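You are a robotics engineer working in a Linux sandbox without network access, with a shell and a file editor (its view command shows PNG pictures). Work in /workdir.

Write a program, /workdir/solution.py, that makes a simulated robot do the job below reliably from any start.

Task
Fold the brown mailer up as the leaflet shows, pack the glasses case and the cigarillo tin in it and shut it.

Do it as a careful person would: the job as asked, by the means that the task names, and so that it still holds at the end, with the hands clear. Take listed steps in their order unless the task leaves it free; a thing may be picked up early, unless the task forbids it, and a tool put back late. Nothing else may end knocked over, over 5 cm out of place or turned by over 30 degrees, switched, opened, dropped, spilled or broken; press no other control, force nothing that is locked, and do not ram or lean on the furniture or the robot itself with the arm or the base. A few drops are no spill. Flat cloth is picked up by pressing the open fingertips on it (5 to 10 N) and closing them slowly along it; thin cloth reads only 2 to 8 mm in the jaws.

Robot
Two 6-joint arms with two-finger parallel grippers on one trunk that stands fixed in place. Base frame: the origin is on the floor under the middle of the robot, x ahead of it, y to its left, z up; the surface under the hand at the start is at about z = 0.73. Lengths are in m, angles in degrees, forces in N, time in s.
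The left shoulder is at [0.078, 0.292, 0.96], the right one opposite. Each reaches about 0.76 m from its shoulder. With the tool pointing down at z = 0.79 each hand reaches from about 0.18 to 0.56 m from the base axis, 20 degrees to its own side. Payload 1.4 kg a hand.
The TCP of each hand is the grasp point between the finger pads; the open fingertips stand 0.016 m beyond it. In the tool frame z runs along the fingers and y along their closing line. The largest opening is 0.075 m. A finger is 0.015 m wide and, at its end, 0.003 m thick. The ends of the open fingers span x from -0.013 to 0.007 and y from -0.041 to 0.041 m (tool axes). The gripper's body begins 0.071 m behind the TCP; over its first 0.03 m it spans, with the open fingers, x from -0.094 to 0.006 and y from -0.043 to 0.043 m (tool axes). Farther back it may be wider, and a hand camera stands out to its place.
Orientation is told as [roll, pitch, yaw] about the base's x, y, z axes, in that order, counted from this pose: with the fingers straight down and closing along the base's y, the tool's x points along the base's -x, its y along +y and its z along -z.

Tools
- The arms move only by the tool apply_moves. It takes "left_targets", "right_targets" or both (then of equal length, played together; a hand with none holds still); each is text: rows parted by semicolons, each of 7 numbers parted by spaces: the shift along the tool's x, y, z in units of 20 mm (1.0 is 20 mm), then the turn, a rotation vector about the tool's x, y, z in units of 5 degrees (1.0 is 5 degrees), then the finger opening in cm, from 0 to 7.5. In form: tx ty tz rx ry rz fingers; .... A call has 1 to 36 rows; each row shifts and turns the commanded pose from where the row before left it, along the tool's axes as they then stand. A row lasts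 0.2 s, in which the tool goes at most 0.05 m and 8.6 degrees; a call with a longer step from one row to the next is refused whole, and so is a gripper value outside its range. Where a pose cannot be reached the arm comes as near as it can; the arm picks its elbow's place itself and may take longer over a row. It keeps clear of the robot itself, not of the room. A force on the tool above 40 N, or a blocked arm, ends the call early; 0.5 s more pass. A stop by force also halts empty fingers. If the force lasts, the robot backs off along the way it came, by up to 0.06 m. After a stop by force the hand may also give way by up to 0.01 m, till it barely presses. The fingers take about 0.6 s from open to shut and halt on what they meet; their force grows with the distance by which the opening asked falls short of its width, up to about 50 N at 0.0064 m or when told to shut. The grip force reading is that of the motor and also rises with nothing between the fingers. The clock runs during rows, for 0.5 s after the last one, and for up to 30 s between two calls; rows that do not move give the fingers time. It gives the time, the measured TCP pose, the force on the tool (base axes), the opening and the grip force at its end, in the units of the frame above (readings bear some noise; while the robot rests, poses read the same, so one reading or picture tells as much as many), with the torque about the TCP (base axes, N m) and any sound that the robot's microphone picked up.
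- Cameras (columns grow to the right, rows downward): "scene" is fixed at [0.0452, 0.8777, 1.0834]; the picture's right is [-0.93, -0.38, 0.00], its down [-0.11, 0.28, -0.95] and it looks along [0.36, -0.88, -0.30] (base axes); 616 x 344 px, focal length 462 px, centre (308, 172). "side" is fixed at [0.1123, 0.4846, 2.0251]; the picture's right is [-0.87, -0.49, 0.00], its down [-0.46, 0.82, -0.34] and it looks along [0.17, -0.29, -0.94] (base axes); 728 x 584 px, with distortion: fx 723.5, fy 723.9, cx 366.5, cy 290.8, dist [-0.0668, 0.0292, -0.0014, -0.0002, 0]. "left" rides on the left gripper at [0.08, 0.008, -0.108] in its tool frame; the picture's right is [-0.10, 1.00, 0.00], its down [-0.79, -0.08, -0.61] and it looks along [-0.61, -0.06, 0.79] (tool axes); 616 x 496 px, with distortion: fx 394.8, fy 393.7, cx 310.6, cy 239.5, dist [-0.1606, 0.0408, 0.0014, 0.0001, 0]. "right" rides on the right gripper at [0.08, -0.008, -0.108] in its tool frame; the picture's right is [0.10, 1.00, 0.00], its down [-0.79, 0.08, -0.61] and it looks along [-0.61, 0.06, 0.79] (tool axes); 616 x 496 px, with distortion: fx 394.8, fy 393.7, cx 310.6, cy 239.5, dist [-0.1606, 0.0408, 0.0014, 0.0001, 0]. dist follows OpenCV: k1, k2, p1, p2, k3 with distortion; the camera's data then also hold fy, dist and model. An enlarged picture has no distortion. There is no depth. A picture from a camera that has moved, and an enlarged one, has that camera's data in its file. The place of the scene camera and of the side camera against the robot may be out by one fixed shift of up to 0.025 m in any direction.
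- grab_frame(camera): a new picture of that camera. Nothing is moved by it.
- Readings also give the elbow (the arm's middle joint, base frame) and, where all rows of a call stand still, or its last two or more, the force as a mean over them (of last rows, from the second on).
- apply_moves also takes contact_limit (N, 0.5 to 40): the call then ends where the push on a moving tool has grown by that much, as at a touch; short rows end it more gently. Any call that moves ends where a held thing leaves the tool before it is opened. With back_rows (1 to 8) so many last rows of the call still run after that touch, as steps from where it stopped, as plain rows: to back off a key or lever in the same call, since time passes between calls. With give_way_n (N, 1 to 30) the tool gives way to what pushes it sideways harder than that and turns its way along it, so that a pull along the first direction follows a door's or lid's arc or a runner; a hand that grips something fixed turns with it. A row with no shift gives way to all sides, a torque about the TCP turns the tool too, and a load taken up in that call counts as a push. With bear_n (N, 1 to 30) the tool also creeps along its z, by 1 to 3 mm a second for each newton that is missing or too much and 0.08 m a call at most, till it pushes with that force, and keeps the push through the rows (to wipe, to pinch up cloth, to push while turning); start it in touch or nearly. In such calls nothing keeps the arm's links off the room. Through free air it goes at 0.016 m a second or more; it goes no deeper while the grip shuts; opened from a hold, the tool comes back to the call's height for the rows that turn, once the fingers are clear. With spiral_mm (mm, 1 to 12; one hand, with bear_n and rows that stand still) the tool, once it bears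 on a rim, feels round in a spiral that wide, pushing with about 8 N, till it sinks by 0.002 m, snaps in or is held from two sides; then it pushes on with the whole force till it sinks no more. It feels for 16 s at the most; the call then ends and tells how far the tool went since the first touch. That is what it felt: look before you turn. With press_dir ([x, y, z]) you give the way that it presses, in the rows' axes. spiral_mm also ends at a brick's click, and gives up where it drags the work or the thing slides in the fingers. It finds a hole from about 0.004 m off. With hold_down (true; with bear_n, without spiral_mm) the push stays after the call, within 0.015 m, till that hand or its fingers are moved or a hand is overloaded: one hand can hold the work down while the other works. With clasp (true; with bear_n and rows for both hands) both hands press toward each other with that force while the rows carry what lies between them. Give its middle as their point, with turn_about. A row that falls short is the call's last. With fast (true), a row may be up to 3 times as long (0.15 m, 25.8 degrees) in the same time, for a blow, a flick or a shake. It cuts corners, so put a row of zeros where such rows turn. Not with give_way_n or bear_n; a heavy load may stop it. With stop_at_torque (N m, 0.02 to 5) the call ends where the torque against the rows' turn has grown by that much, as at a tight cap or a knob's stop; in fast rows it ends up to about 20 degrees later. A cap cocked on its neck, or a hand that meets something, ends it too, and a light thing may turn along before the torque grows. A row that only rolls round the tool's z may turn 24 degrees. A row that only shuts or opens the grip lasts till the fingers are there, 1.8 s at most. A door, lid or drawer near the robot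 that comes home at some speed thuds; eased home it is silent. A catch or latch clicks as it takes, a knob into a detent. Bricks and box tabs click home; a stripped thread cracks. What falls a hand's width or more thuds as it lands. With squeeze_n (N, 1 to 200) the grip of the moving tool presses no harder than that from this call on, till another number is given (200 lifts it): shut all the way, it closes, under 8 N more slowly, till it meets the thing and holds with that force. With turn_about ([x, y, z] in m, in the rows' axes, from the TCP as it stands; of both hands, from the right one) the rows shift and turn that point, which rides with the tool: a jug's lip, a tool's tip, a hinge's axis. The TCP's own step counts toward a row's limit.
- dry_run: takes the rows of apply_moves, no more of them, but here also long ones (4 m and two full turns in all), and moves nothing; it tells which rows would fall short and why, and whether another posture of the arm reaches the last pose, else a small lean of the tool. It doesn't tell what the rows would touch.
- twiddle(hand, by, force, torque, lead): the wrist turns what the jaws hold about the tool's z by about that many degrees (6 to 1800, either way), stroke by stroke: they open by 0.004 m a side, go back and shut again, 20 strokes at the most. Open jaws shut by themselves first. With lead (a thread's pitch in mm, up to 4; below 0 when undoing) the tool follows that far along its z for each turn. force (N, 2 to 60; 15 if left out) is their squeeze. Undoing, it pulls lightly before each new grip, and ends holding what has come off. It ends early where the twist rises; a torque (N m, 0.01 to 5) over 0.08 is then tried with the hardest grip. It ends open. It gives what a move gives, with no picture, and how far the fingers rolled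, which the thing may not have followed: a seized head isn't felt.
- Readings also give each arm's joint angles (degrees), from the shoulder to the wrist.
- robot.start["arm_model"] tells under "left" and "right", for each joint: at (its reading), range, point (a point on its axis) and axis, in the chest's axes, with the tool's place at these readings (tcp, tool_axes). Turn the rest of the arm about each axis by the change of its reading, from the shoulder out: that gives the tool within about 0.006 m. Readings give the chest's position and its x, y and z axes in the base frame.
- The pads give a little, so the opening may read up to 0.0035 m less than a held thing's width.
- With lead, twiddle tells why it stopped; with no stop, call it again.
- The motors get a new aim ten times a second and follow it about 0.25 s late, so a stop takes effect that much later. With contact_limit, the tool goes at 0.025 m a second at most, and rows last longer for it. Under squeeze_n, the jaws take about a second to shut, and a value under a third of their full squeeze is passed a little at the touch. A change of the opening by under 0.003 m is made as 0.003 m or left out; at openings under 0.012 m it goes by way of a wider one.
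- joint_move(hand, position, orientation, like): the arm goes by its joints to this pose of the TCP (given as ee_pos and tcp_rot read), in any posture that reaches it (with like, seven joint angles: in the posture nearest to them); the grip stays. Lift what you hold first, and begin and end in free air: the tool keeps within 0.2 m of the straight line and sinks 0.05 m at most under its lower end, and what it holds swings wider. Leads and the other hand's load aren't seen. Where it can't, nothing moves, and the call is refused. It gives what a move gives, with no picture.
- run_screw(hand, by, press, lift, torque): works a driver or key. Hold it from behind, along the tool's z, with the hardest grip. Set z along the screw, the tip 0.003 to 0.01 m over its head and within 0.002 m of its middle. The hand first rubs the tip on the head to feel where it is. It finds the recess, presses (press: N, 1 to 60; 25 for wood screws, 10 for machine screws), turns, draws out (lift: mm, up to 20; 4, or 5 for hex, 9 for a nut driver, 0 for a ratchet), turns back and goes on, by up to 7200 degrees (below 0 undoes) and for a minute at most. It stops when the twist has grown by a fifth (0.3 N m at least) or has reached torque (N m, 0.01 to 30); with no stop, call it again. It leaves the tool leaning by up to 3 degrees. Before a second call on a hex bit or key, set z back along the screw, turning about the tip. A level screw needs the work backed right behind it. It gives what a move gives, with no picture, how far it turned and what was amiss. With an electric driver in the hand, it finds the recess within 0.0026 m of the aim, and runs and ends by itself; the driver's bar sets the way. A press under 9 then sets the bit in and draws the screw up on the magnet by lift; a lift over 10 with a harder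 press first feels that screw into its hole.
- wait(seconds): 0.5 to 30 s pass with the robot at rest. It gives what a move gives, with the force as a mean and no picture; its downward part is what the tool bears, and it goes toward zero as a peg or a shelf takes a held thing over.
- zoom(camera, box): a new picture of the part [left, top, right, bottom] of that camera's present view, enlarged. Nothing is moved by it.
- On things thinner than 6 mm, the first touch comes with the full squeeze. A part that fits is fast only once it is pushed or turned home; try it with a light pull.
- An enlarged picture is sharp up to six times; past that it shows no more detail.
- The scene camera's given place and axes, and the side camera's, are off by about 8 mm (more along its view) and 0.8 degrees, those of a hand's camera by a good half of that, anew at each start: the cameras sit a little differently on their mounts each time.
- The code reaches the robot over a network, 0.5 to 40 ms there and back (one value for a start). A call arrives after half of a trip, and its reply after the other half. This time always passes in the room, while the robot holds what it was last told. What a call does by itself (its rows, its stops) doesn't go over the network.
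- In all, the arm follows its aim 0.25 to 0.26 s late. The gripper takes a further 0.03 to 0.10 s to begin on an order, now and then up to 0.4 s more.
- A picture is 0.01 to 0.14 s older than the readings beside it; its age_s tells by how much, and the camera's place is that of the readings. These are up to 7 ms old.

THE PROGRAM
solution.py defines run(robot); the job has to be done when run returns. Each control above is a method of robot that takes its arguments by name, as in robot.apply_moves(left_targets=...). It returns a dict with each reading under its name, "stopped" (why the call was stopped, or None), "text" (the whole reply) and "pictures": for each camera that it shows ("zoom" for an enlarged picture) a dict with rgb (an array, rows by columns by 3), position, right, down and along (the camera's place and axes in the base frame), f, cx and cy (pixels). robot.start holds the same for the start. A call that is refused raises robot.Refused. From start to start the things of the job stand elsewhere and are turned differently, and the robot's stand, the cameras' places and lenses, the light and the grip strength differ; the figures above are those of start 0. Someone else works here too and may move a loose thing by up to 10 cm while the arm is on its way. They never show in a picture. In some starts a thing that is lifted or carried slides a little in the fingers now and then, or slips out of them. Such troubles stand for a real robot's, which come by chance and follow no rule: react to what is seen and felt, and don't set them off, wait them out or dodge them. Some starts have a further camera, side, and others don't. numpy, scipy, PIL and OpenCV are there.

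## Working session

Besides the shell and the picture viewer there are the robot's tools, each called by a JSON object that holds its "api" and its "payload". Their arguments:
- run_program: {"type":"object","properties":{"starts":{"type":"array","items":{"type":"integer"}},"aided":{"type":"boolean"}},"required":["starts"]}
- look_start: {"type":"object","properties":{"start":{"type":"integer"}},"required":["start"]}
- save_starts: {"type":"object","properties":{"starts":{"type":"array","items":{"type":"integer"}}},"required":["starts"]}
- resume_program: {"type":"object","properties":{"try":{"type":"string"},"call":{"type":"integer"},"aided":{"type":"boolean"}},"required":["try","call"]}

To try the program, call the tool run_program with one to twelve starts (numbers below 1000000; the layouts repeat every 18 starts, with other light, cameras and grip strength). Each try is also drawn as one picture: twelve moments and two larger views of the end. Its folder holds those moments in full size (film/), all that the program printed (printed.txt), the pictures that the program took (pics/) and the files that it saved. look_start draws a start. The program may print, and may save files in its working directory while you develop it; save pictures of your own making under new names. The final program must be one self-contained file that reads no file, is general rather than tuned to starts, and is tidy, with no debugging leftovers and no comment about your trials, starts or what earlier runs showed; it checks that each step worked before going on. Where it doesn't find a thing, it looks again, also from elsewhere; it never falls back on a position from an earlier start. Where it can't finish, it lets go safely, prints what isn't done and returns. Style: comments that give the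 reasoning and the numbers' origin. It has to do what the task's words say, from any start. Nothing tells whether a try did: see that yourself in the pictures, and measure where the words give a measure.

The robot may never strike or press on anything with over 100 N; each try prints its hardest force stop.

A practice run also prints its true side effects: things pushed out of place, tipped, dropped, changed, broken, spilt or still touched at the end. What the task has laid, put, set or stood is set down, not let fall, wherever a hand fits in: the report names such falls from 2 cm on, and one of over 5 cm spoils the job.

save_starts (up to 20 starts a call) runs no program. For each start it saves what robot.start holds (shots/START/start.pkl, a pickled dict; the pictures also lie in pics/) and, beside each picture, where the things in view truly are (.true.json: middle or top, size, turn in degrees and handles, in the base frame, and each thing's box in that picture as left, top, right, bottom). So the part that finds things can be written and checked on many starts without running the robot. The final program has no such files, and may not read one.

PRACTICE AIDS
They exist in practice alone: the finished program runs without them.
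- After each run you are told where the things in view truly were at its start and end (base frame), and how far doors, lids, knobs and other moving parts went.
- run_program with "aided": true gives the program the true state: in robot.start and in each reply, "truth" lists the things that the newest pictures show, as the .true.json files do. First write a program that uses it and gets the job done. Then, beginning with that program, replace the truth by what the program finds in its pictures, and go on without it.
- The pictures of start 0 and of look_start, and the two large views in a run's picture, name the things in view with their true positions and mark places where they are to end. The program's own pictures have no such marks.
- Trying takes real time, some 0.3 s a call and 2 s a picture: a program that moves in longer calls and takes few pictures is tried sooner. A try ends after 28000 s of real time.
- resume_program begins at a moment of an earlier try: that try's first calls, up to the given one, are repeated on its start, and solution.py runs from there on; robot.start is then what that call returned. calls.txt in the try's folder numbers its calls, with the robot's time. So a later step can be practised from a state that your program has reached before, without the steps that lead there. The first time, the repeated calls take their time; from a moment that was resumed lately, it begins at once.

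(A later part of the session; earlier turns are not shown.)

```bash
cd /workdir; ls dev runs | head -120; wc -l dev/*.py
```

```text
dev:
all.sh
arm.py
base.py
body.py
dbg.py
est.py
job.py
loc.py
mk.sh
old
rec.py
sheet.py
sim.py
steps.py
t2.py
t7.py
vis.py

runs:
002_start7
003_start3
004_start11
005_start16
006_start11
006_start2
007_start16
008_start11
009_start11
010_start11
011_start11
012_start11
013_start8
014_start8
015_start8
016_start11
017_start11
018_start2
019_start2
020_start2
021_start2
022_start2
023_start2
024_start2
025_start2
026_start2
027_start2
028_start2
029_start2
030_start2
031_start2
032_start2
033_start2
034_start2
035_start2
036_start2
037_start2
038_start2
039_start2
040_start2
041_start2
042_start2
043_start2
044_start2
045_start2
046_start2
047_start18
047_start19
047_start29
047_start34
048_start0
048_start13
048_start16
048_start2
049_start0
049_start13
049_start16
049_start2
050_start2
   297 dev/arm.py
    97 dev/base.py
    64 dev/body.py
   130 dev/dbg.py
   359 dev/est.py
   253 dev/job.py
    85 dev/loc.py
    25 dev/rec.py
    17 dev/sheet.py
   198 dev/sim.py
   536 dev/steps.py
    10 dev/t2.py
    24 dev/t7.py
   184 dev/vis.py
  2279 total
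```

```bash
cd /workdir/dev; cat base.py body.py arm.py
```

```text
"""Folds a roll-end mailer as its leaflet shows, packs the glasses case and the cigarillo tin, and shuts it.

Card springs back, so every crease is first folded well past its angle, one hand folding while the other holds.
The arms are soft and their readings are some degrees off, so one filter (World) estimates the mailer's place,
its 16 creases and the arms' errors from the mailer's edges in the pictures, and each push is commanded as a
pose plus the lead that the joints need to give its force.

Units: m in the base frame; mm in the box frame (origin in the middle of the mailer's floor, on the table;
u toward the lid, v to the left, z up); degrees for creases (0 flat, 90 shut) and for the hands' attitudes.
"""
import re
from collections import namedtuple
from itertools import product

import cv2
import numpy as np
from scipy.optimize import least_squares
from scipy.spatial import ConvexHull
from scipy.spatial.distance import cdist
from scipy.spatial.transform import Rotation

U, V, UP = np.eye(3)
TABLE = 0.73
HANDS = ('left', 'right')
SIDE = {'left': 1, 'right': -1}
OTHER = {'left': 'right', 'right': 'left'}
R0 = np.diag([-1.0, 1.0, -1.0])  # the tool's axes at roll = pitch = yaw = 0


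class Halt(Exception):
    """A step cannot go on as planned."""


def unit(v):
    return np.asarray(v, float) / np.linalg.norm(v)


def rotmat(v):
    return cv2.Rodrigues(np.asarray(v, float))[0]


def rotvec(R):
    return cv2.Rodrigues(np.ascontiguousarray(R))[0].ravel()


def turn(axis, deg):
    return rotmat(unit(axis) * np.radians(deg))


def from_rpy(rpy):
    return Rotation.from_euler('xyz', rpy, degrees=True).as_matrix() @ R0


class Kin:
    """One arm's kinematics, from robot.start['arm_model'] without its third joint, which never moves."""

    def __init__(self, model, chest):
        k = [0, 1, 3, 4, 5, 6]
        self.at = np.radians(np.array(model['at'])[k])
        self.lim = np.radians(np.array(model['range'])[k])
        self.pt = np.array(model['point'])[k] + chest
        self.ax = np.array([unit(model['axis'][i]) for i in k])
        self.p0 = np.array(model['tcp']) + chest
        u, _, vt = np.linalg.svd(np.array(model['tool_axes']).T)
        self.R0 = u @ vt

    def fk(self, q):
        """The tool's place and axes, and a point on and the direction of each joint's axis."""
        R, t, pts, axs = np.eye(3), np.zeros(3), [], []
        for i in range(6):
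            pts.append(R @ self.pt[i] + t)
            axs.append(R @ self.ax[i])
            Ri = rotmat(self.ax[i] * (q[i] - self.at[i]))
            R, t = R @ Ri, t + R @ (self.pt[i] - Ri @ self.pt[i])
        return R @ self.p0 + t, R @ self.R0, np.array(pts), np.array(axs)

    def jac(self, q):
        p, R, pts, axs = self.fk(q)
        return p, R, np.vstack([np.cross(axs, p - pts).T, axs.T])

    def guess(self, p):
        """Elbow up, the arm turned toward p."""
        d = p - self.pt[0]
        return np.array([np.arctan2(d[1], d[0]) * self.ax[0, 2], 0.9, 1.5, 0.7, 1.57, 0])

    def ik(self, p, R, q, rounds=40):
        """Joint angles near q for this pose, and what is left of the error (a radian counts as 0.2 m)."""
        weight = np.array([1, 1, 1, 0.2, 0.2, 0.2])
        for _ in range(rounds):
            pc, Rc, J = self.jac(q)
            e = np.r_[p - pc, rotvec(R @ Rc.T)] * weight
            if np.linalg.norm(e) < 3e-5:
                break
            J = J * weight[:, None]
            dq = np.linalg.solve(J.T @ J + 1e-5 * np.eye(6), J.T @ e)
            q = np.clip(q + dq * min(1, 0.4 / np.abs(dq).max()), *self.lim.T)
        return q, np.linalg.norm(e)


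# ---------------------------------------------------------------- the robot's body and its softness

TIP = np.array([0, 0, 0.016])           # between the fingertips (tool axes)
HEEL = np.array([0.006, 0, -0.071])     # the edge of the gripper's body on the camera's side
APEX = np.array([0.006, 0.039, 0.0135])  # the corner of an open fingertip that the hand's camera sees

# Balls (x, y, z, radius) that fill one finger and the gripper with its camera, and the box of the beam
# that carries the shoulders; sized from the task's figures and from pictures of the robot.
FINGER = np.array([(0, 1.5, 12, 5), (-1, 3, -2, 7), (-14, 3, -2, 7), (-2, 5, -18, 8), (-16, 5, -18, 8), (-30, 4, -18, 7),
                   (-4, 8, -36, 11), (-24, 8, -36, 10), (-46, 5, -36, 9)]
                  + [(x, 12, -58, 14) for x in (-6, -25, -44, -63, -83)]) / 1000
PALM = np.array([(x, y, -77, 14) for x in (-8, -44, -80) for y in (-32, 0, 32)]
                + [(-44, 0, z, 31) for z in (-100, -125, -150, -175)]
                + [(-86, 0, -97, 18), (88, 0, -118, 26)] + [(x, 0, -116, 9) for x in (0, 18, 36, 54)]) / 1000
BEAM = np.array([[-0.2, -0.48, 0.78], [0.147, 0.48, 0.892]])

STIFF = np.array([80, 80, 80, 10, 10, 10])  # N m per radian that a joint lags, from force readings against lag
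# The share of a joint's lag by which its link gives way unread, within the friction band and beyond it.
GIVE, FLEX = np.array([0.3, 0.1, 0.08, 0.17, 0.2, 0.2]), 0.05


def balls(kin, q, grip):
    """The hand (opened by grip cm), the wrist and the arm as balls in the base frame."""
    p, R, pts, axs = kin.fk(q)
    finger = FINGER + [0, grip / 200, 0, 0]
    hand = np.vstack([finger, finger * [1, -1, 1, 1], PALM])
    arch = np.cross(unit(pts[3] - pts[2]), axs[2]) * 0.03
    motor = axs[4] * np.sign(axs[4] @ (pts[4] - pts[3]))
    limb = [(*(pts[4] + motor * 0.012), 0.035), (*(pts[4] + motor * 0.034), 0.036),
            (*((pts[3] + pts[4]) / 2 + motor * 0.035), 0.032), (*pts[3], 0.046), (*pts[2], 0.045)]
    limb += [(*(pts[3] + (pts[2] - pts[3] + arch) * t), 0.033) for t in (0.17, 0.33, 0.5, 0.67, 0.83)]
    limb += [(*(pts[2] + (pts[1] - pts[2]) * t), 0.036) for t in (0.2, 0.4)]
    return np.vstack([np.column_stack([hand[:, :3] @ R.T + p, hand[:, 3]]), limb])


def apart(a, b):
    return (cdist(a[:, :3], b[:, :3]) - a[:, 3:] - b[:, 3]).min()


def off_box(centres, radii, low, high):
    return (np.linalg.norm(np.maximum(np.maximum(low - centres, centres - high), 0), axis=-1) - radii).min()


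def gravity_torque(kin, q):
    """Rough masses will do: this only scales the sag and the shoulder's friction."""
    p, R, pts, axs = kin.fk(q)
    tau = np.zeros(6)
    for kg, at, n in ((1.0, p + R @ [-0.044, 0, -0.13], 6), (0.6, pts[3], 3),
                      (0.6, (pts[2] + pts[3]) / 2, 3), (1.0, (pts[1] + pts[2]) / 2, 2)):
        d = at - pts[:n]
        tau[:n] += 9.8 * kg * (d[:, 0] * axs[:n, 1] - d[:, 1] * axs[:n, 0])
    return tau


def dead_band(kin, q):
    """How far short of its command friction leaves each joint, as the readings show it."""
    return np.radians([0.4, 0.15 + 0.13 * abs(gravity_torque(kin, q)[1]), 0.75, 0.7, 0.65, 0.6])


def bend(kin, q, lag):
    band = 1.3 * dead_band(kin, q)
    return FLEX * lag + (GIVE - FLEX) * np.clip(lag, -band, band)


# ---------------------------------------------------------------- moving and looking

FREE = np.zeros(6)
Way = namedtuple('Way', 'p R grip force', defaults=[FREE])  # true pose, opening (cm), and the force and torque to give there
Sweep = namedtuple('Sweep', 'spare true ordered')  # room to spare (m); the arm's balls where it is and where it is told to be


class Lost(Halt):
    """The mailer is not where it was."""


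def gap(a, b):
    """Room between the arms. The robot refuses commands that come too close, so the commanded poses count too."""
    if a.true is None or b.true is None:
        return 1.0
    return min(apart(a.true, b.true) - 0.008, apart(a.ordered, b.ordered) - 0.012)


def slack(w, up=0.0):
    return w._replace(p=w.p + UP * up, force=FREE)


def between(a, b, t):
    return Way(a.p + (b.p - a.p) * t, a.R @ rotmat(rotvec(a.R.T @ b.R) * t), b.grip, a.force + (b.force - a.force) * t)


def row_count(a, b, step, deg):
    angle = np.degrees(np.linalg.norm(rotvec(a.R.T @ b.R)))
    return int(np.ceil(max(np.linalg.norm(b.p - a.p) / step, angle / deg, np.linalg.norm(b.force - a.force) / 3, 0.5)))


def fill(first, ways, step, deg):
    """Way points at most step metres, deg degrees and 3 N apart."""
    out = []
    for a, b in zip([first] + ways, ways):
        n = row_count(a, b, step, deg)
        out += [between(a, b, (i + 1) / n) for i in range(n)]
    return out


class Arm:
    """Keeps apart where the hand should truly be (aim), what the robot was told (cmd), and what it reads."""

    def __init__(self, name, start, world):
        self.name, self.world, self.kin = name, world, world.kin[name]
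        self.sync(start)

    def sync(self, reply):
        """At the start and after a stop, the command is the pose that is read."""
        h = self.name
        grip = float(np.clip(reply[h + '_opening'] * 100, 0, 7.5))
        self.cmd, self.play = Way(np.array(reply[h + '_ee_pos']), from_rpy(reply[h + '_tcp_rot']), grip), np.zeros(6)
        self.read(reply)
        self.q_aim = self.q_true()
        self.aim = Way(*self.true(), grip)

    def read(self, reply):
        h = self.name
        self.p_read, self.R_read = np.array(reply[h + '_ee_pos']), from_rpy(reply[h + '_tcp_rot'])
        q = np.radians(np.delete(reply[h + '_joint angles'], 2))
        self.q = self.kin.ik(self.p_read, self.R_read, q, 3)[0]  # the pose has more digits than the angles
        self.lag = self.q - self.kin.ik(self.cmd.p, self.cmd.R, self.q, 8)[0]
        self.opening = reply[h + '_opening']

    def q_true(self):
        return self.q + bend(self.kin, self.q, self.lag) + self.world.offset(self.name, self.q)

    def fk(self, q):
        p, R = self.kin.fk(q)[:2]
        return p + self.world.shift(self.name), R

    def ik(self, way, q=None):
        return self.kin.ik(way.p - self.world.shift(self.name), way.R, self.kin.guess(way.p) if q is None else q)

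    def true(self):
        return self.fk(self.q_true())

    def balls(self, q, grip):
        return balls(self.kin, q, grip) + [*self.world.shift(self.name), 0]

    def body(self):
        return Sweep(1, *[self.balls(q, self.aim.grip) for q in (self.q_aim, self.order(self.q_aim, self.aim.force))])

    def order(self, q, force, play=0):
        """The joint angles to command so that the arm truly stands at q and gives this force."""
        lead = play + self.kin.jac(q)[2].T @ force / STIFF
        return q - self.world.offset(self.name, q - self.world.offset(self.name, q)) + lead + bend(self.kin, q, lead)

    def target(self):
        q = self.order(self.q_aim, self.aim.force, self.play)
        return Way(*self.kin.fk(np.clip(q, self.kin.lim[:, 0] + 0.01, self.kin.lim[:, 1] - 0.01))[:2], self.aim.grip)

    def command(self, way):
        """Takes this way point as the aim and gives the pose to command. Each joint is led by its friction band."""
        q, err = self.ik(way, self.q_aim)
        if err > 0.004:
            raise Halt('the %s arm cannot reach %s' % (self.name, np.round(way.p, 3)))
        band = dead_band(self.kin, q)
        self.play = np.clip(self.play + 4 * (q - self.q_aim), -band, band)
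        self.aim, self.q_aim = way, q
        return self.target()

    def row(self, way):
        a, self.cmd = self.cmd, way
        return ' '.join('%.5f' % x for x in [*(a.R.T @ (way.p - a.p) / 0.02), *(np.degrees(rotvec(a.R.T @ way.R)) / 5), way.grip])


class Rig:
    """Both arms and the cameras: moves, room checks, detours and pictures."""

    def __init__(self, robot):
        self.robot, self.heard = robot, ''
        start = robot.start
        self.world = World({h: Kin(start['arm_model'][h], np.array(start['chest position'])) for h in HANDS})
        self.arm = {h: Arm(h, start, self.world) for h in HANDS}
        self.scene = View('scene', start['pictures']['scene'])

    def to_base(self, at):
        Rb, c = self.world.frame()
        return c + Rb @ at / 1000

    def to_box(self, p):
        Rb, c = self.world.frame()
        return (p - c) @ Rb * 1000

    def nudged(self, w, by):
        """The way point shifted by so many mm along the box's axes, with no force."""
        return w._replace(p=w.p + self.world.frame()[0] @ by / 1000, force=FREE)

    def way(self, at, R, grip, force=(0, 0, 0), pad=0, tip=None):
        """The way point that puts the fingertips' lowest corner at a place of the box frame, pushing there with this force.

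        pad = 1 or -1 names one finger's pad instead of the middle; tip names any other point of the tool."""
        Rb = self.world.frame()[0]
        if tip is None:
            tip = TIP + [np.clip(-0.04 * R[2, 0], -0.005, 0.004), pad * grip / 200, 0]
        return Way(self.to_base(at) - Rb @ R @ tip, Rb @ R, grip, np.r_[Rb @ force, Rb @ np.cross(R @ tip, force)])

    def send(self, cmds, carrying=False, **options):
        todo = [{h: c[min(i, len(c) - 1)] for h, c in cmds.items()} for i in range(max(map(len, cmds.values())))]
        while todo:
            rows, at = [], {h: self.arm[h].cmd for h in HANDS}
            for then in todo:
                n = max(row_count(at[h], then[h], 0.049, 8.5) for h in then)
                rows += [{h: between(at[h], then[h], (k + 1) / n) for h in then} for k in range(n)]
                at = then
            idle = {h: self.arm[h].cmd for h in HANDS if h not in rows[0]}
            targets = {h + '_targets': ';'.join(self.arm[h].row(r[h]) for r in rows[:36]) for h in rows[0]}
            reply = self.robot.apply_moves(**targets, **options)
            self.heard += reply['text']
            for arm in self.arm.values():
                arm.read(reply)
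            todo = rows[36:]
            why = reply['stopped'] or ''.join(line for line in reply['text'].split('\n') if 'out of reach' in line)
            if 'left the tool' in why and not carrying:
                # Card that slides between the jaws passes for a lost load; the stop has reset both commands.
                for arm in self.arm.values():
                    arm.cmd = Way(arm.p_read, arm.R_read, arm.cmd.grip)
                todo = [{**idle, **r} for r in rows[int(re.search(r'row (\d+)', why).group(1)) - 1:]]
            elif why:
                for arm in self.arm.values():
                    arm.sync(reply)
                raise Halt(why)

    def move(self, ways, step=0.025, deg=7, rest=0, **options):
        """Takes each hand along its way points, step metres or deg degrees a row, and stays for rest rows."""
        cmds = {}
        for h, path in ways.items():
            arm = self.arm[h]
            out = [arm.command(w) for w in fill(arm.aim, path, step, deg)]
            cmds[h] = out + out[-1:] * rest
        self.send(cmds, **options)

    def settle(self, h, tolerance=0.0015, **options):
        """Nudges the joints that friction has left short of their aim, and leaves the others' commands as they are."""
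        arm = self.arm[h]
        for _ in range(4):
            p, R = arm.true()
            if np.linalg.norm(p - arm.aim.p) < tolerance and np.linalg.norm(rotvec(R.T @ arm.aim.R)) < 0.03:
                return
            short, band = arm.q_aim - arm.q_true(), dead_band(arm.kin, arm.q_aim)
            matters = (np.linalg.norm(arm.kin.jac(arm.q_aim)[2][:3] * short, axis=0) > tolerance * 0.4) | (np.abs(short) > 0.015)
            push = np.sign(short) * np.maximum(-arm.lag * np.sign(short), 0.8 * band)
            arm.play = np.where(matters, np.clip(push, -2 * band, 2 * band), -arm.lag - short / (1 + GIVE))
            self.send({h: [arm.target()]}, **options)

    def sweep(self, h, ways, off=(), load=None):
        """Where the arm would be along these way points, and its least room to its joints' ends, the beam and the table.

        off names panels that the arm must keep off; load gives the balls, in the tool frame, of what it carries."""
        arm = self.arm[h]
        kin, q, spare, bodies = arm.kin, None, 1.0, []
        for w in ways:
            q, err = arm.ik(w, q)
            if err > 0.001:
                return Sweep(-1 - err, None, None)
            both = q, arm.order(q, w.force)
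            bodies.append([arm.balls(x, w.grip) for x in both])
            for x, b in zip(both, bodies[-1]):
                # Near its stretched end the elbow is too stiff to push gently. A degree of room counts as 2 mm.
                ends = np.degrees([x - kin.lim[:, 0], kin.lim[:, 1] - x]) - [[0, 0, 20, 2, 2, 1], [0, 0, 6, 2, 2, 1]]
                spare = min(spare, ends.min() * 0.002, off_box(b[:, :3], b[:, 3], *BEAM) - 0.008)
            b = bodies[-1][0]
            spare = min(spare, (b[2 * len(FINGER):, 2] - b[2 * len(FINGER):, 3]).min() - TABLE + 0.005)
            if off:  # the balls bulge by some 8 mm, which a hand at work may use up
                spare = min(spare, self.world.off_card(b, off) + 0.008 * (off is not NAMES))
            if load is not None:
                spare = min(spare, self.world.off_card(np.column_stack([w.p + load[:, :3] @ w.R.T, load[:, 3]])))
        return Sweep(spare, *[np.vstack(b) for b in zip(*bodies)])

    def room(self, h, ways, **checks):
        s = self.sweep(h, ways, **checks)
        return min(s.spare, gap(s, self.arm[OTHER[h]].body()))

    def best(self, h, options, plan, least=-0.006, **checks):
        """The first option whose plan leaves 15 mm to spare, else the roomiest."""
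        found = []
        for option in options:
            found.append(self.room(h, plan(option), **checks))
            if found[-1] > 0.015:
                break
        if max(found) < least:
            raise Halt('the %s arm has no room to work' % h)
        return options[np.argmax(found)]

    def swing(self, h, a, b):
        """Way points between a and b. A wide turn goes joint by joint: the shorter way round may cross the wrist's stop."""
        arm = self.arm[h]
        if np.linalg.norm(rotvec(a.R.T @ b.R)) < 1.5:
            return []
        qa, qb = arm.ik(a)[0], arm.ik(b)[0]
        return [Way(*arm.fk(qa + (qb - qa) * t), b.grip) for t in (0.25, 0.5, 0.75)]

    def travel(self, h, to, load=None):
        """Through free air, by the shortest detour that keeps off the card and the other arm."""
        start = slack(self.arm[h].aim)
        back, aside, grip = -self.world.frame()[0][:, 0], V * SIDE[h], min(start.grip, to.grip)

        def spare(a, b):
            return self.room(h, [a] + fill(a, self.swing(h, a, b) + [b], 0.02, 12), off=NAMES, load=load)

        def exits(w):
            """Places near w (cm up, back, aside, rearward), the room missing on the way there, and the room to keep from there on."""
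            shifts = [(0, 0, 0, 0), (5, 0, 0, 0), (10, 0, 0, 0), (0, 0, 0, 6), (0, 0, 0, 12), (5, 5, 0, 0), (10, 6, 0, 0),
                      (0, 0, 10, 0), (4, 0, 10, 0), (10, 0, 10, 0), (16, 0, 6, 0), (8, 0, 20, 0)]
            ends = [Way(w.p + np.array(k) / 100 @ [UP, back, aside, -w.R[:, 2]], w.R, grip if any(k) else w.grip) for k in shifts]
            need = min(0.012, spare(w, w) - 0.001)
            return [(e, spare(w, e) - need, min(0.012, spare(e, e) - 0.001)) for e in ends]

        def length(pair):
            return np.linalg.norm(np.diff([start.p, pair[0][0].p, pair[1][0].p, to.p], axis=0), axis=1).sum()

        best, route = -0.012, None
        for (a, lack_a, need_a), (b, lack_b, need_b) in sorted(product(exits(start), exits(to)), key=length):
            if min(lack_a, lack_b) > best:
                score = min(lack_a, lack_b, spare(a, b) - max(0.003, min(need_a, need_b)))
                if score > best:
                    best, route = score, [a] + self.swing(h, a, b) + [b, to]
                if score >= 0:
                    break
        if route is None:
            raise Halt('there is no free way for the %s arm' % h)
        self.move({h: route}, step=0.04, deg=8, carrying=load is not None)

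    def view(self, name):
        return self.masked(View(name, self.robot.grab_frame(camera=name)['pictures'][name]))

    def close_up(self):
        """The scene camera's view, enlarged on the mailer."""
        Rs, ts = self.world.panels()
        corners = np.vstack([p.outline @ R[:, :2].T + t for R, t, p in zip(Rs, ts, PANELS.values())])
        px, size = self.scene.pix((corners - self.scene.p) @ self.scene.R), self.scene.size
        half = size * min(0.5, ((np.ptp(px, axis=0) / 2 + 30) / size).max())
        middle = np.clip((px.min(0) + px.max(0)) / 2, half, size - half)
        box = np.r_[middle - half, middle + half].astype(int).tolist()
        return self.masked(View('scene', self.robot.zoom(camera='scene', box=box)['pictures']['zoom']))

    def masked(self, view):
        """Ties a hand's view to its arm, and leaves out what the robot itself hides."""
        if view.name in HANDS:
            arm = self.arm[view.name]
            view.R, view.p = arm.R_read.T @ view.R, arm.R_read.T @ (view.p - arm.p_read)
            view.q, view.bend = arm.q, bend(arm.kin, arm.q, arm.lag)
            g = arm.opening / 2
            finger = np.array([(0.006, g, 0.016), (0.006, g + 0.003, 0.016), (0.006, g + 0.024, -0.06), (0.006, g, -0.06),
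                               (-0.094, g, -0.06), (-0.094, g + 0.024, -0.06)])
            palm = np.array(list(product((0.006, -0.094), (-0.065, 0.065), (-0.069, -0.09))))
            for shape in (finger, finger * [1, -1, 1], palm):
                view.hide_shape((shape - view.p - self.world.x[self.world.at[view.name + ' cam'][:3]]) @ view.R)
        Rc, eye, _ = self.world.camera(view, self.world.x)
        for h, arm in self.arm.items():
            if h != view.name:
                b = arm.balls(arm.q_true(), arm.opening * 100)
                view.hide_balls((b[:, :3] - eye) @ Rc, b[:, 3])
        return view
```

```bash
cd /workdir/dev; cat job.py
```

```text
# ---------------------------------------------------------------- looking, holding and sliding

LETTER = {'left': 'L', 'right': 'R'}
LID = ('lid', 'flap', 'wingL', 'wingR')
MOMENT = 1.26  # N mm with which a crease resists, per mm of its length, from the force readings while folding
Flap = namedtuple('Flap', 'names hinge e length width')  # a panel to lift: creases, a point on them, its direction when flat


def lean(yaw=0, pitch=0, roll=0):
    """Hand attitude in the box frame; pitch points the fingers toward the lid, roll toward the left."""
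    return turn(U, roll) @ turn(V, -pitch) @ turn(UP, yaw) @ R0


def rise(e, deg):
    """The direction of a panel that lay along e and has risen by deg, and the way in which it folds on."""
    t = np.radians(deg)
    return e * np.cos(t) + UP * np.sin(t), UP * np.cos(t) - e * np.sin(t)


def few(ways, n=5):
    return [ways[i] for i in np.linspace(0, len(ways) - 1, n).round().astype(int)]


def via(keys, n):
    """n rows evenly along a table of key values."""
    keys = np.array(keys, float)
    return np.column_stack([np.interp(np.linspace(0, len(keys) - 1, n), range(len(keys)), k) for k in keys.T])


class Bench(Rig):
    """What the steps share: finding things, and one hand holding the mailer while the other works."""

    def __init__(self, robot):
        super().__init__(robot)
        self.goods, self.packed, self.rolled = {}, [], []
        self.place = self.table = None

    def angle(self, *names):
        return sum(self.world.angles()[n] for n in names)

    def look(self, slid=1.5, sd=8, **folds):
        """Updates the estimate, given that the mailer may have slid by some mm and that these creases should stand so."""
        world, views = self.world, [self.view(h) for h in HANDS] + [self.close_up()]
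        world.expect(sd, **folds)
        x, P, doubted, fits = world.x, world.P, world.doubted, []
        for mm in (slid, 20):
            world.x, world.P, world.doubted = x.copy(), P.copy(), doubted
            world.drift(mm)
            world.update(views)
            fits.append((world.match(views) - 0.03 * len(fits), world.x, world.P))
            if fits[0][0] > 0.8:
                break
        share, world.x, world.P = max(fits, key=lambda f: f[0])
        if share < 0.55:
            world.x, world.P, world.doubted = x, P, doubted
            raise Lost('the mailer is not where it was')
        return views

    def survey(self):
        """Finds the mailer and the goods from above, trying other vantage points if one of them does not show."""
        views, doubted = [], self.world.doubted
        for spots in ([(0.33, 0.33, -0.12, 1.04, 20), (0.26, 0.33, -0.12, 0.97, 0)],
                      [(0.40, 0.45, -0.30, 1.02, 25), (0.30, 0.18, -0.35, 1.0, 10)]):
            for x, left, right, z, pitch in spots:
                self.move({h: [Way(np.array([x, y, z]), lean(0, pitch), 0)] for h, y in zip(HANDS, (left, right))}, 0.04, 8, rest=2)
                views += [self.view(h) for h in HANDS]
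            views.append(self.view('scene'))
            self.world.doubted = doubted
            self.world.locate(views)
            seen = {n: find_goods(self.world, views, n, TABLE + BOARD) for n in GOODS if n not in self.packed}
            self.goods.update({n: pose for n, pose in seen.items() if pose is not None})
            if self.world.match(views) > 0.55 and all(pose is not None for pose in seen.values()):
                break
        if self.world.match(views) < 0.55:
            raise Lost('the mailer is not to be seen')
        return views

    def calibrate(self):
        """Looks at the flat blank from three attitudes of each hand, which tells the joints' errors apart; maps the table."""
        views = self.survey()
        self.move({'left': [Way(np.array([0.27, 0.5, 0.98]), lean(30), 7.5)], 'right': [Way(np.array([0.3, -0.35, 0.98]), R0, 7.5)]}, 0.04, 8)
        for h, s in SIDE.items():
            arm, home, errors = self.arm[h], self.arm[h].aim, []
            for u, v, z, yaw, tilt in ((60, 100, 150, 0, 0), (30, 120, 100, -55, 20), (60, 60, 100, 50, 10)):
                p = self.to_base([u, s * v, z])
                out = (p - arm.kin.pt[0]) * [1, 1, 0]
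                tilt += max(0, np.linalg.norm(out) - 0.42) * 200  # farther out, the hand has to lean to reach
                R = turn(np.cross(out, UP), tilt) @ lean(np.degrees(np.arctan2(out[1], out[0])) + s * yaw)
                self.move({h: [Way(p, R, 7.5)]}, 0.04, 8, rest=2)
                views.append(self.view(h))
                self.world.update(views[-1:])
                errors.append(views[-1].mount_error(arm.opening))
                if self.world.match(views[-1:]) < 0.5:
                    raise Lost('the mailer is not where it was')
            errors = [e for e in errors if e is not None]
            if errors:
                self.world.observe(self.world.at[h + ' cam'][:3], np.median(errors, 0), 0.0005)
            self.move({h: [home]}, 0.04, 8)
        self.table = self.world.free_table(views)
        self.board = dict(self.goods)

    def working_place(self):
        """Where the flat blank should lie: near the middle of where both arms have room for every step, and clear of other things."""
        flat = [(Rs[EDGE_PANEL] @ EDGE_AT[..., None])[..., 0] + ts[EDGE_PANEL] for Rs, ts in [fold({})]][0]
        flat = flat[flat[:, 0] > -0.065]  # the front wall may overhang the table
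        margin = np.where(np.abs(flat[:, 1]) > 0.2, 0.022, 0.012)  # a finger must fit beside each side panel

        def crowding(pose):
            room = sample(self.table, cell(flat @ rotmat(UP * pose[2]).T + [*pose[:2], 0])[None])[0]
            return np.maximum(margin - room, 0).max() + (room == 0).mean()

        now = self.world.pose
        poses = np.array(list(product(np.arange(0.335, 0.421, 0.005), np.arange(0.09, 0.251, 0.01), np.radians([-8, -5, -2, 1]))))
        cost = np.linalg.norm((poses - [0.38, 0.165, -0.035]) * [1, 0.6, 0.15], axis=1) + 12 * np.array([crowding(p) for p in poses])
        k = np.argsort(cost)[:60]
        on_way = [max(crowding(now + (p - now) * t) for t in (0.4, 0.6, 0.8)) for p in poses[k]]
        return poses[k[np.argmin(cost[k] + 2 * np.array(on_way))]]

    def in_place(self, slackness=1):
        return self.place is None or (np.abs(self.world.pose - self.place) < np.array([0.007, 0.012, 0.055]) * slackness).all()

    def holding(self, h):
        return self.arm[h].aim.force.any()

    def lift_off(self, h, by=0.04):
        aim = self.arm[h].aim
        if self.packed:
            self.let_go(h, 3, 0.05)
        else:
            self.move({h: [slack(aim), slack(aim, by)]})

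    def let_go(self, h, grip=4, by=0.08):
        """Opens the jaws, draws the hand back along its fingers, and raises them over the walls."""
        w = slack(self.arm[h].aim)
        self.move({h: [w, w._replace(grip=grip)]}, rest=1)
        out = Way(w.p - w.R[:, 2] * by, w.R, grip)
        self.move({h: [out, slack(out, max(0, TABLE + 0.1 - (out.p + out.R @ TIP)[2]))]})

    def park(self, h):
        if self.holding(h):
            self.lift_off(h)
        self.travel(h, Way(np.array([0.3, 0.42 if h == 'left' else -0.25, 0.97]), R0, 7.5))

    def holds(self, h, spots):
        """Ways to hold the mailer: shut fingers pressing on its floor or, once that is full, a grip on its front wall."""
        s = SIDE[h]
        if self.packed:
            return [self.way((u, v, 46), lean(yaw, 0, -s * roll), 0, -6 * UP) for u, v in spots for roll in (25, 40, 10) for yaw in (90, -90)]
        leans = [(0, 10, 20), (0, 25, 35), (-30, 20, 30), (-60, 10, 20), (-60, 20, 35), (0, 10, 45), (-30, 35, 20),
                 (-30, 30, 45), (-90, 0, 45), (30, 25, 30), (0, 45, 15), (0, 25, 20), (-30, 20, 15), (0, 25, 5)]
        # 16 N keeps the blank from turning, and leaves room under the robot's stop at 40 N for the joints' friction.
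        return [self.way((u, v, 3), lean(s * yaw, pitch, -s * roll), 0, -16 * UP) for u, v in spots for yaw, pitch, roll in leans]

    def carried(self, w, start, end):
        """The way point moved along with the mailer from one pose to another."""
        D = rotmat(UP * (end[2] - start[2]))
        return Way([*end[:2], 0] + D @ (w.p - [*start[:2], 0]), D @ w.R, w.grip, np.r_[D @ w.force[:3], D @ w.force[3:]])

    def hold(self, h, w):
        planned = self.world.pose
        if self.holding(h):
            self.lift_off(h)
        if self.room(h, [slack(w, 0.03), w]) < 0.005:
            self.park(OTHER[h])
        self.travel(h, slack(w, 0.045)._replace(grip=3) if self.packed else slack(w, 0.03))
        self.look()
        w = self.carried(w, planned, self.world.pose)
        if self.packed:
            self.move({h: [slack(w)._replace(grip=3)]}, 0.015)
            self.move({h: [slack(w)]}, rest=2, squeeze_n=50)
        self.move({h: [slack(w), w]}, 0.01)

    def pair(self, h, options, plan, spots, off=(), enough=0.015, **folds):
        """Picks an option for hand h and a hold near one of the spots for the other hand, so that both have room, and takes the hold.

        folds tells how far the work will swing its panels, which the holding hand must keep clear of."""
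        g = OTHER[h]
        if self.holding(h):
            self.lift_off(h)
        now = self.arm[g].aim
        if self.holding(g) and np.linalg.norm(self.to_box(now.p + now.R @ TIP)[:2] - spots, axis=1).min() < 15:
            for option in options[:9]:
                if self.room(h, plan(option), off=off) > 0.006:
                    return option
        stages = [{}] + [{n: deg * k for n, deg in folds.items()} for k in np.linspace(0.12, 1, 8) if folds]
        holds = []
        for w in self.holds(g, spots):
            body = self.sweep(g, [w])
            if body.spare > 0:
                upper = body.true[body.true[:, 2] > TABLE + 0.03]
                if all(self.world.off_card(upper, NAMES[2 if self.packed else 1:], **f) > 0.002 for f in stages):
                    holds.append((w, body))
        best = (-0.006, None, None)
        for option in options:
            mine = self.sweep(h, plan(option), off)
            for w, body in holds if mine.spare > best[0] else ():
                best = max(best, (min(mine.spare, body.spare + 0.005, gap(mine, body), 0.016), option, w), key=lambda b: b[0])
            if best[0] > enough:
                break
        if best[1] is None:
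            raise Halt('there is no room for both arms')
        self.hold(g, best[2])
        return best[1]

    def work(self, h, ways, step, rest=0):
        """Hand h pushes along these way points while the holding hand leans against each push; the table takes the rest."""
        ways, hold = fill(self.arm[h].aim, ways, step, 7), self.arm[OTHER[h]].aim
        forces = [-(0.8 if self.packed else 0.5) * w.force[:3] * [1, 1, 0] + hold.force[:3] * UP for w in ways]
        braced = [hold._replace(force=np.r_[f, np.cross(hold.R @ TIP, f)]) for f in forces]
        self.move({h: ways, OTHER[h]: braced}, 0.05, 8, rest=rest)

    def on_ear(self, h, wall, pitch, grip=0, force=(0, 0, 0)):
        """Astride the standing back ear, with the back wall risen by so many degrees."""
        r, t = rise(U, wall)
        return self.way([59, SIDE[h] * 95, 1.5] + r * 33 + t * 26, lean(0, pitch), grip, force)

    def slide(self, ways):
        """Moves the hands, one of which grips the mailer, so that it comes to its place."""
        now = self.world.pose
        self.move({h: [self.carried(w, now, p) for p in np.linspace(now, self.place, 5)] for h, w in ways.items()}, 0.012, 3)
        for h in ways:
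            self.settle(h)
        self.world.x[self.world.at['box']] = self.place

    def drag(self):
        """Slides the mailer to its place: by the left back ear while that is free, else by the front wall."""
        h, now = 'left', self.world.pose
        self.park('right')
        if self.holding(h):
            self.lift_off(h)

        def handle(o, grip=0):
            if self.rolled:
                return self.way((-59, 30, 46), lean(o[1], 0, -o[0]), grip, -UP)
            return self.on_ear(h, self.angle('back'), o[0], grip, -UP)

        o = self.best(h, list(product((0, 12, 24, -12, 36), (90, -90))),
                      lambda o: [self.carried(handle(o), now, p) for p in np.linspace(now, self.place, 5)])
        self.travel(h, slack(handle(o, 4), 0.045))
        self.look()
        self.move({h: [slack(handle(o, 4))]}, 0.015)
        self.move({h: [slack(handle(o))]}, rest=2, squeeze_n=50)
        self.gripped(h, 0.003)
        self.slide({h: handle(o)})
        self.let_go(h, by=0.05)
        self.look(8)

    def gripped(self, h, width, more=0.005):
        """The pads give by up to 3.5 mm, but empty jaws read under 1 mm."""
        if not max(width - 0.006, 0.0008) < self.arm[h].opening < width + more:
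            raise Halt('the %s hand has missed its grip' % h)
```

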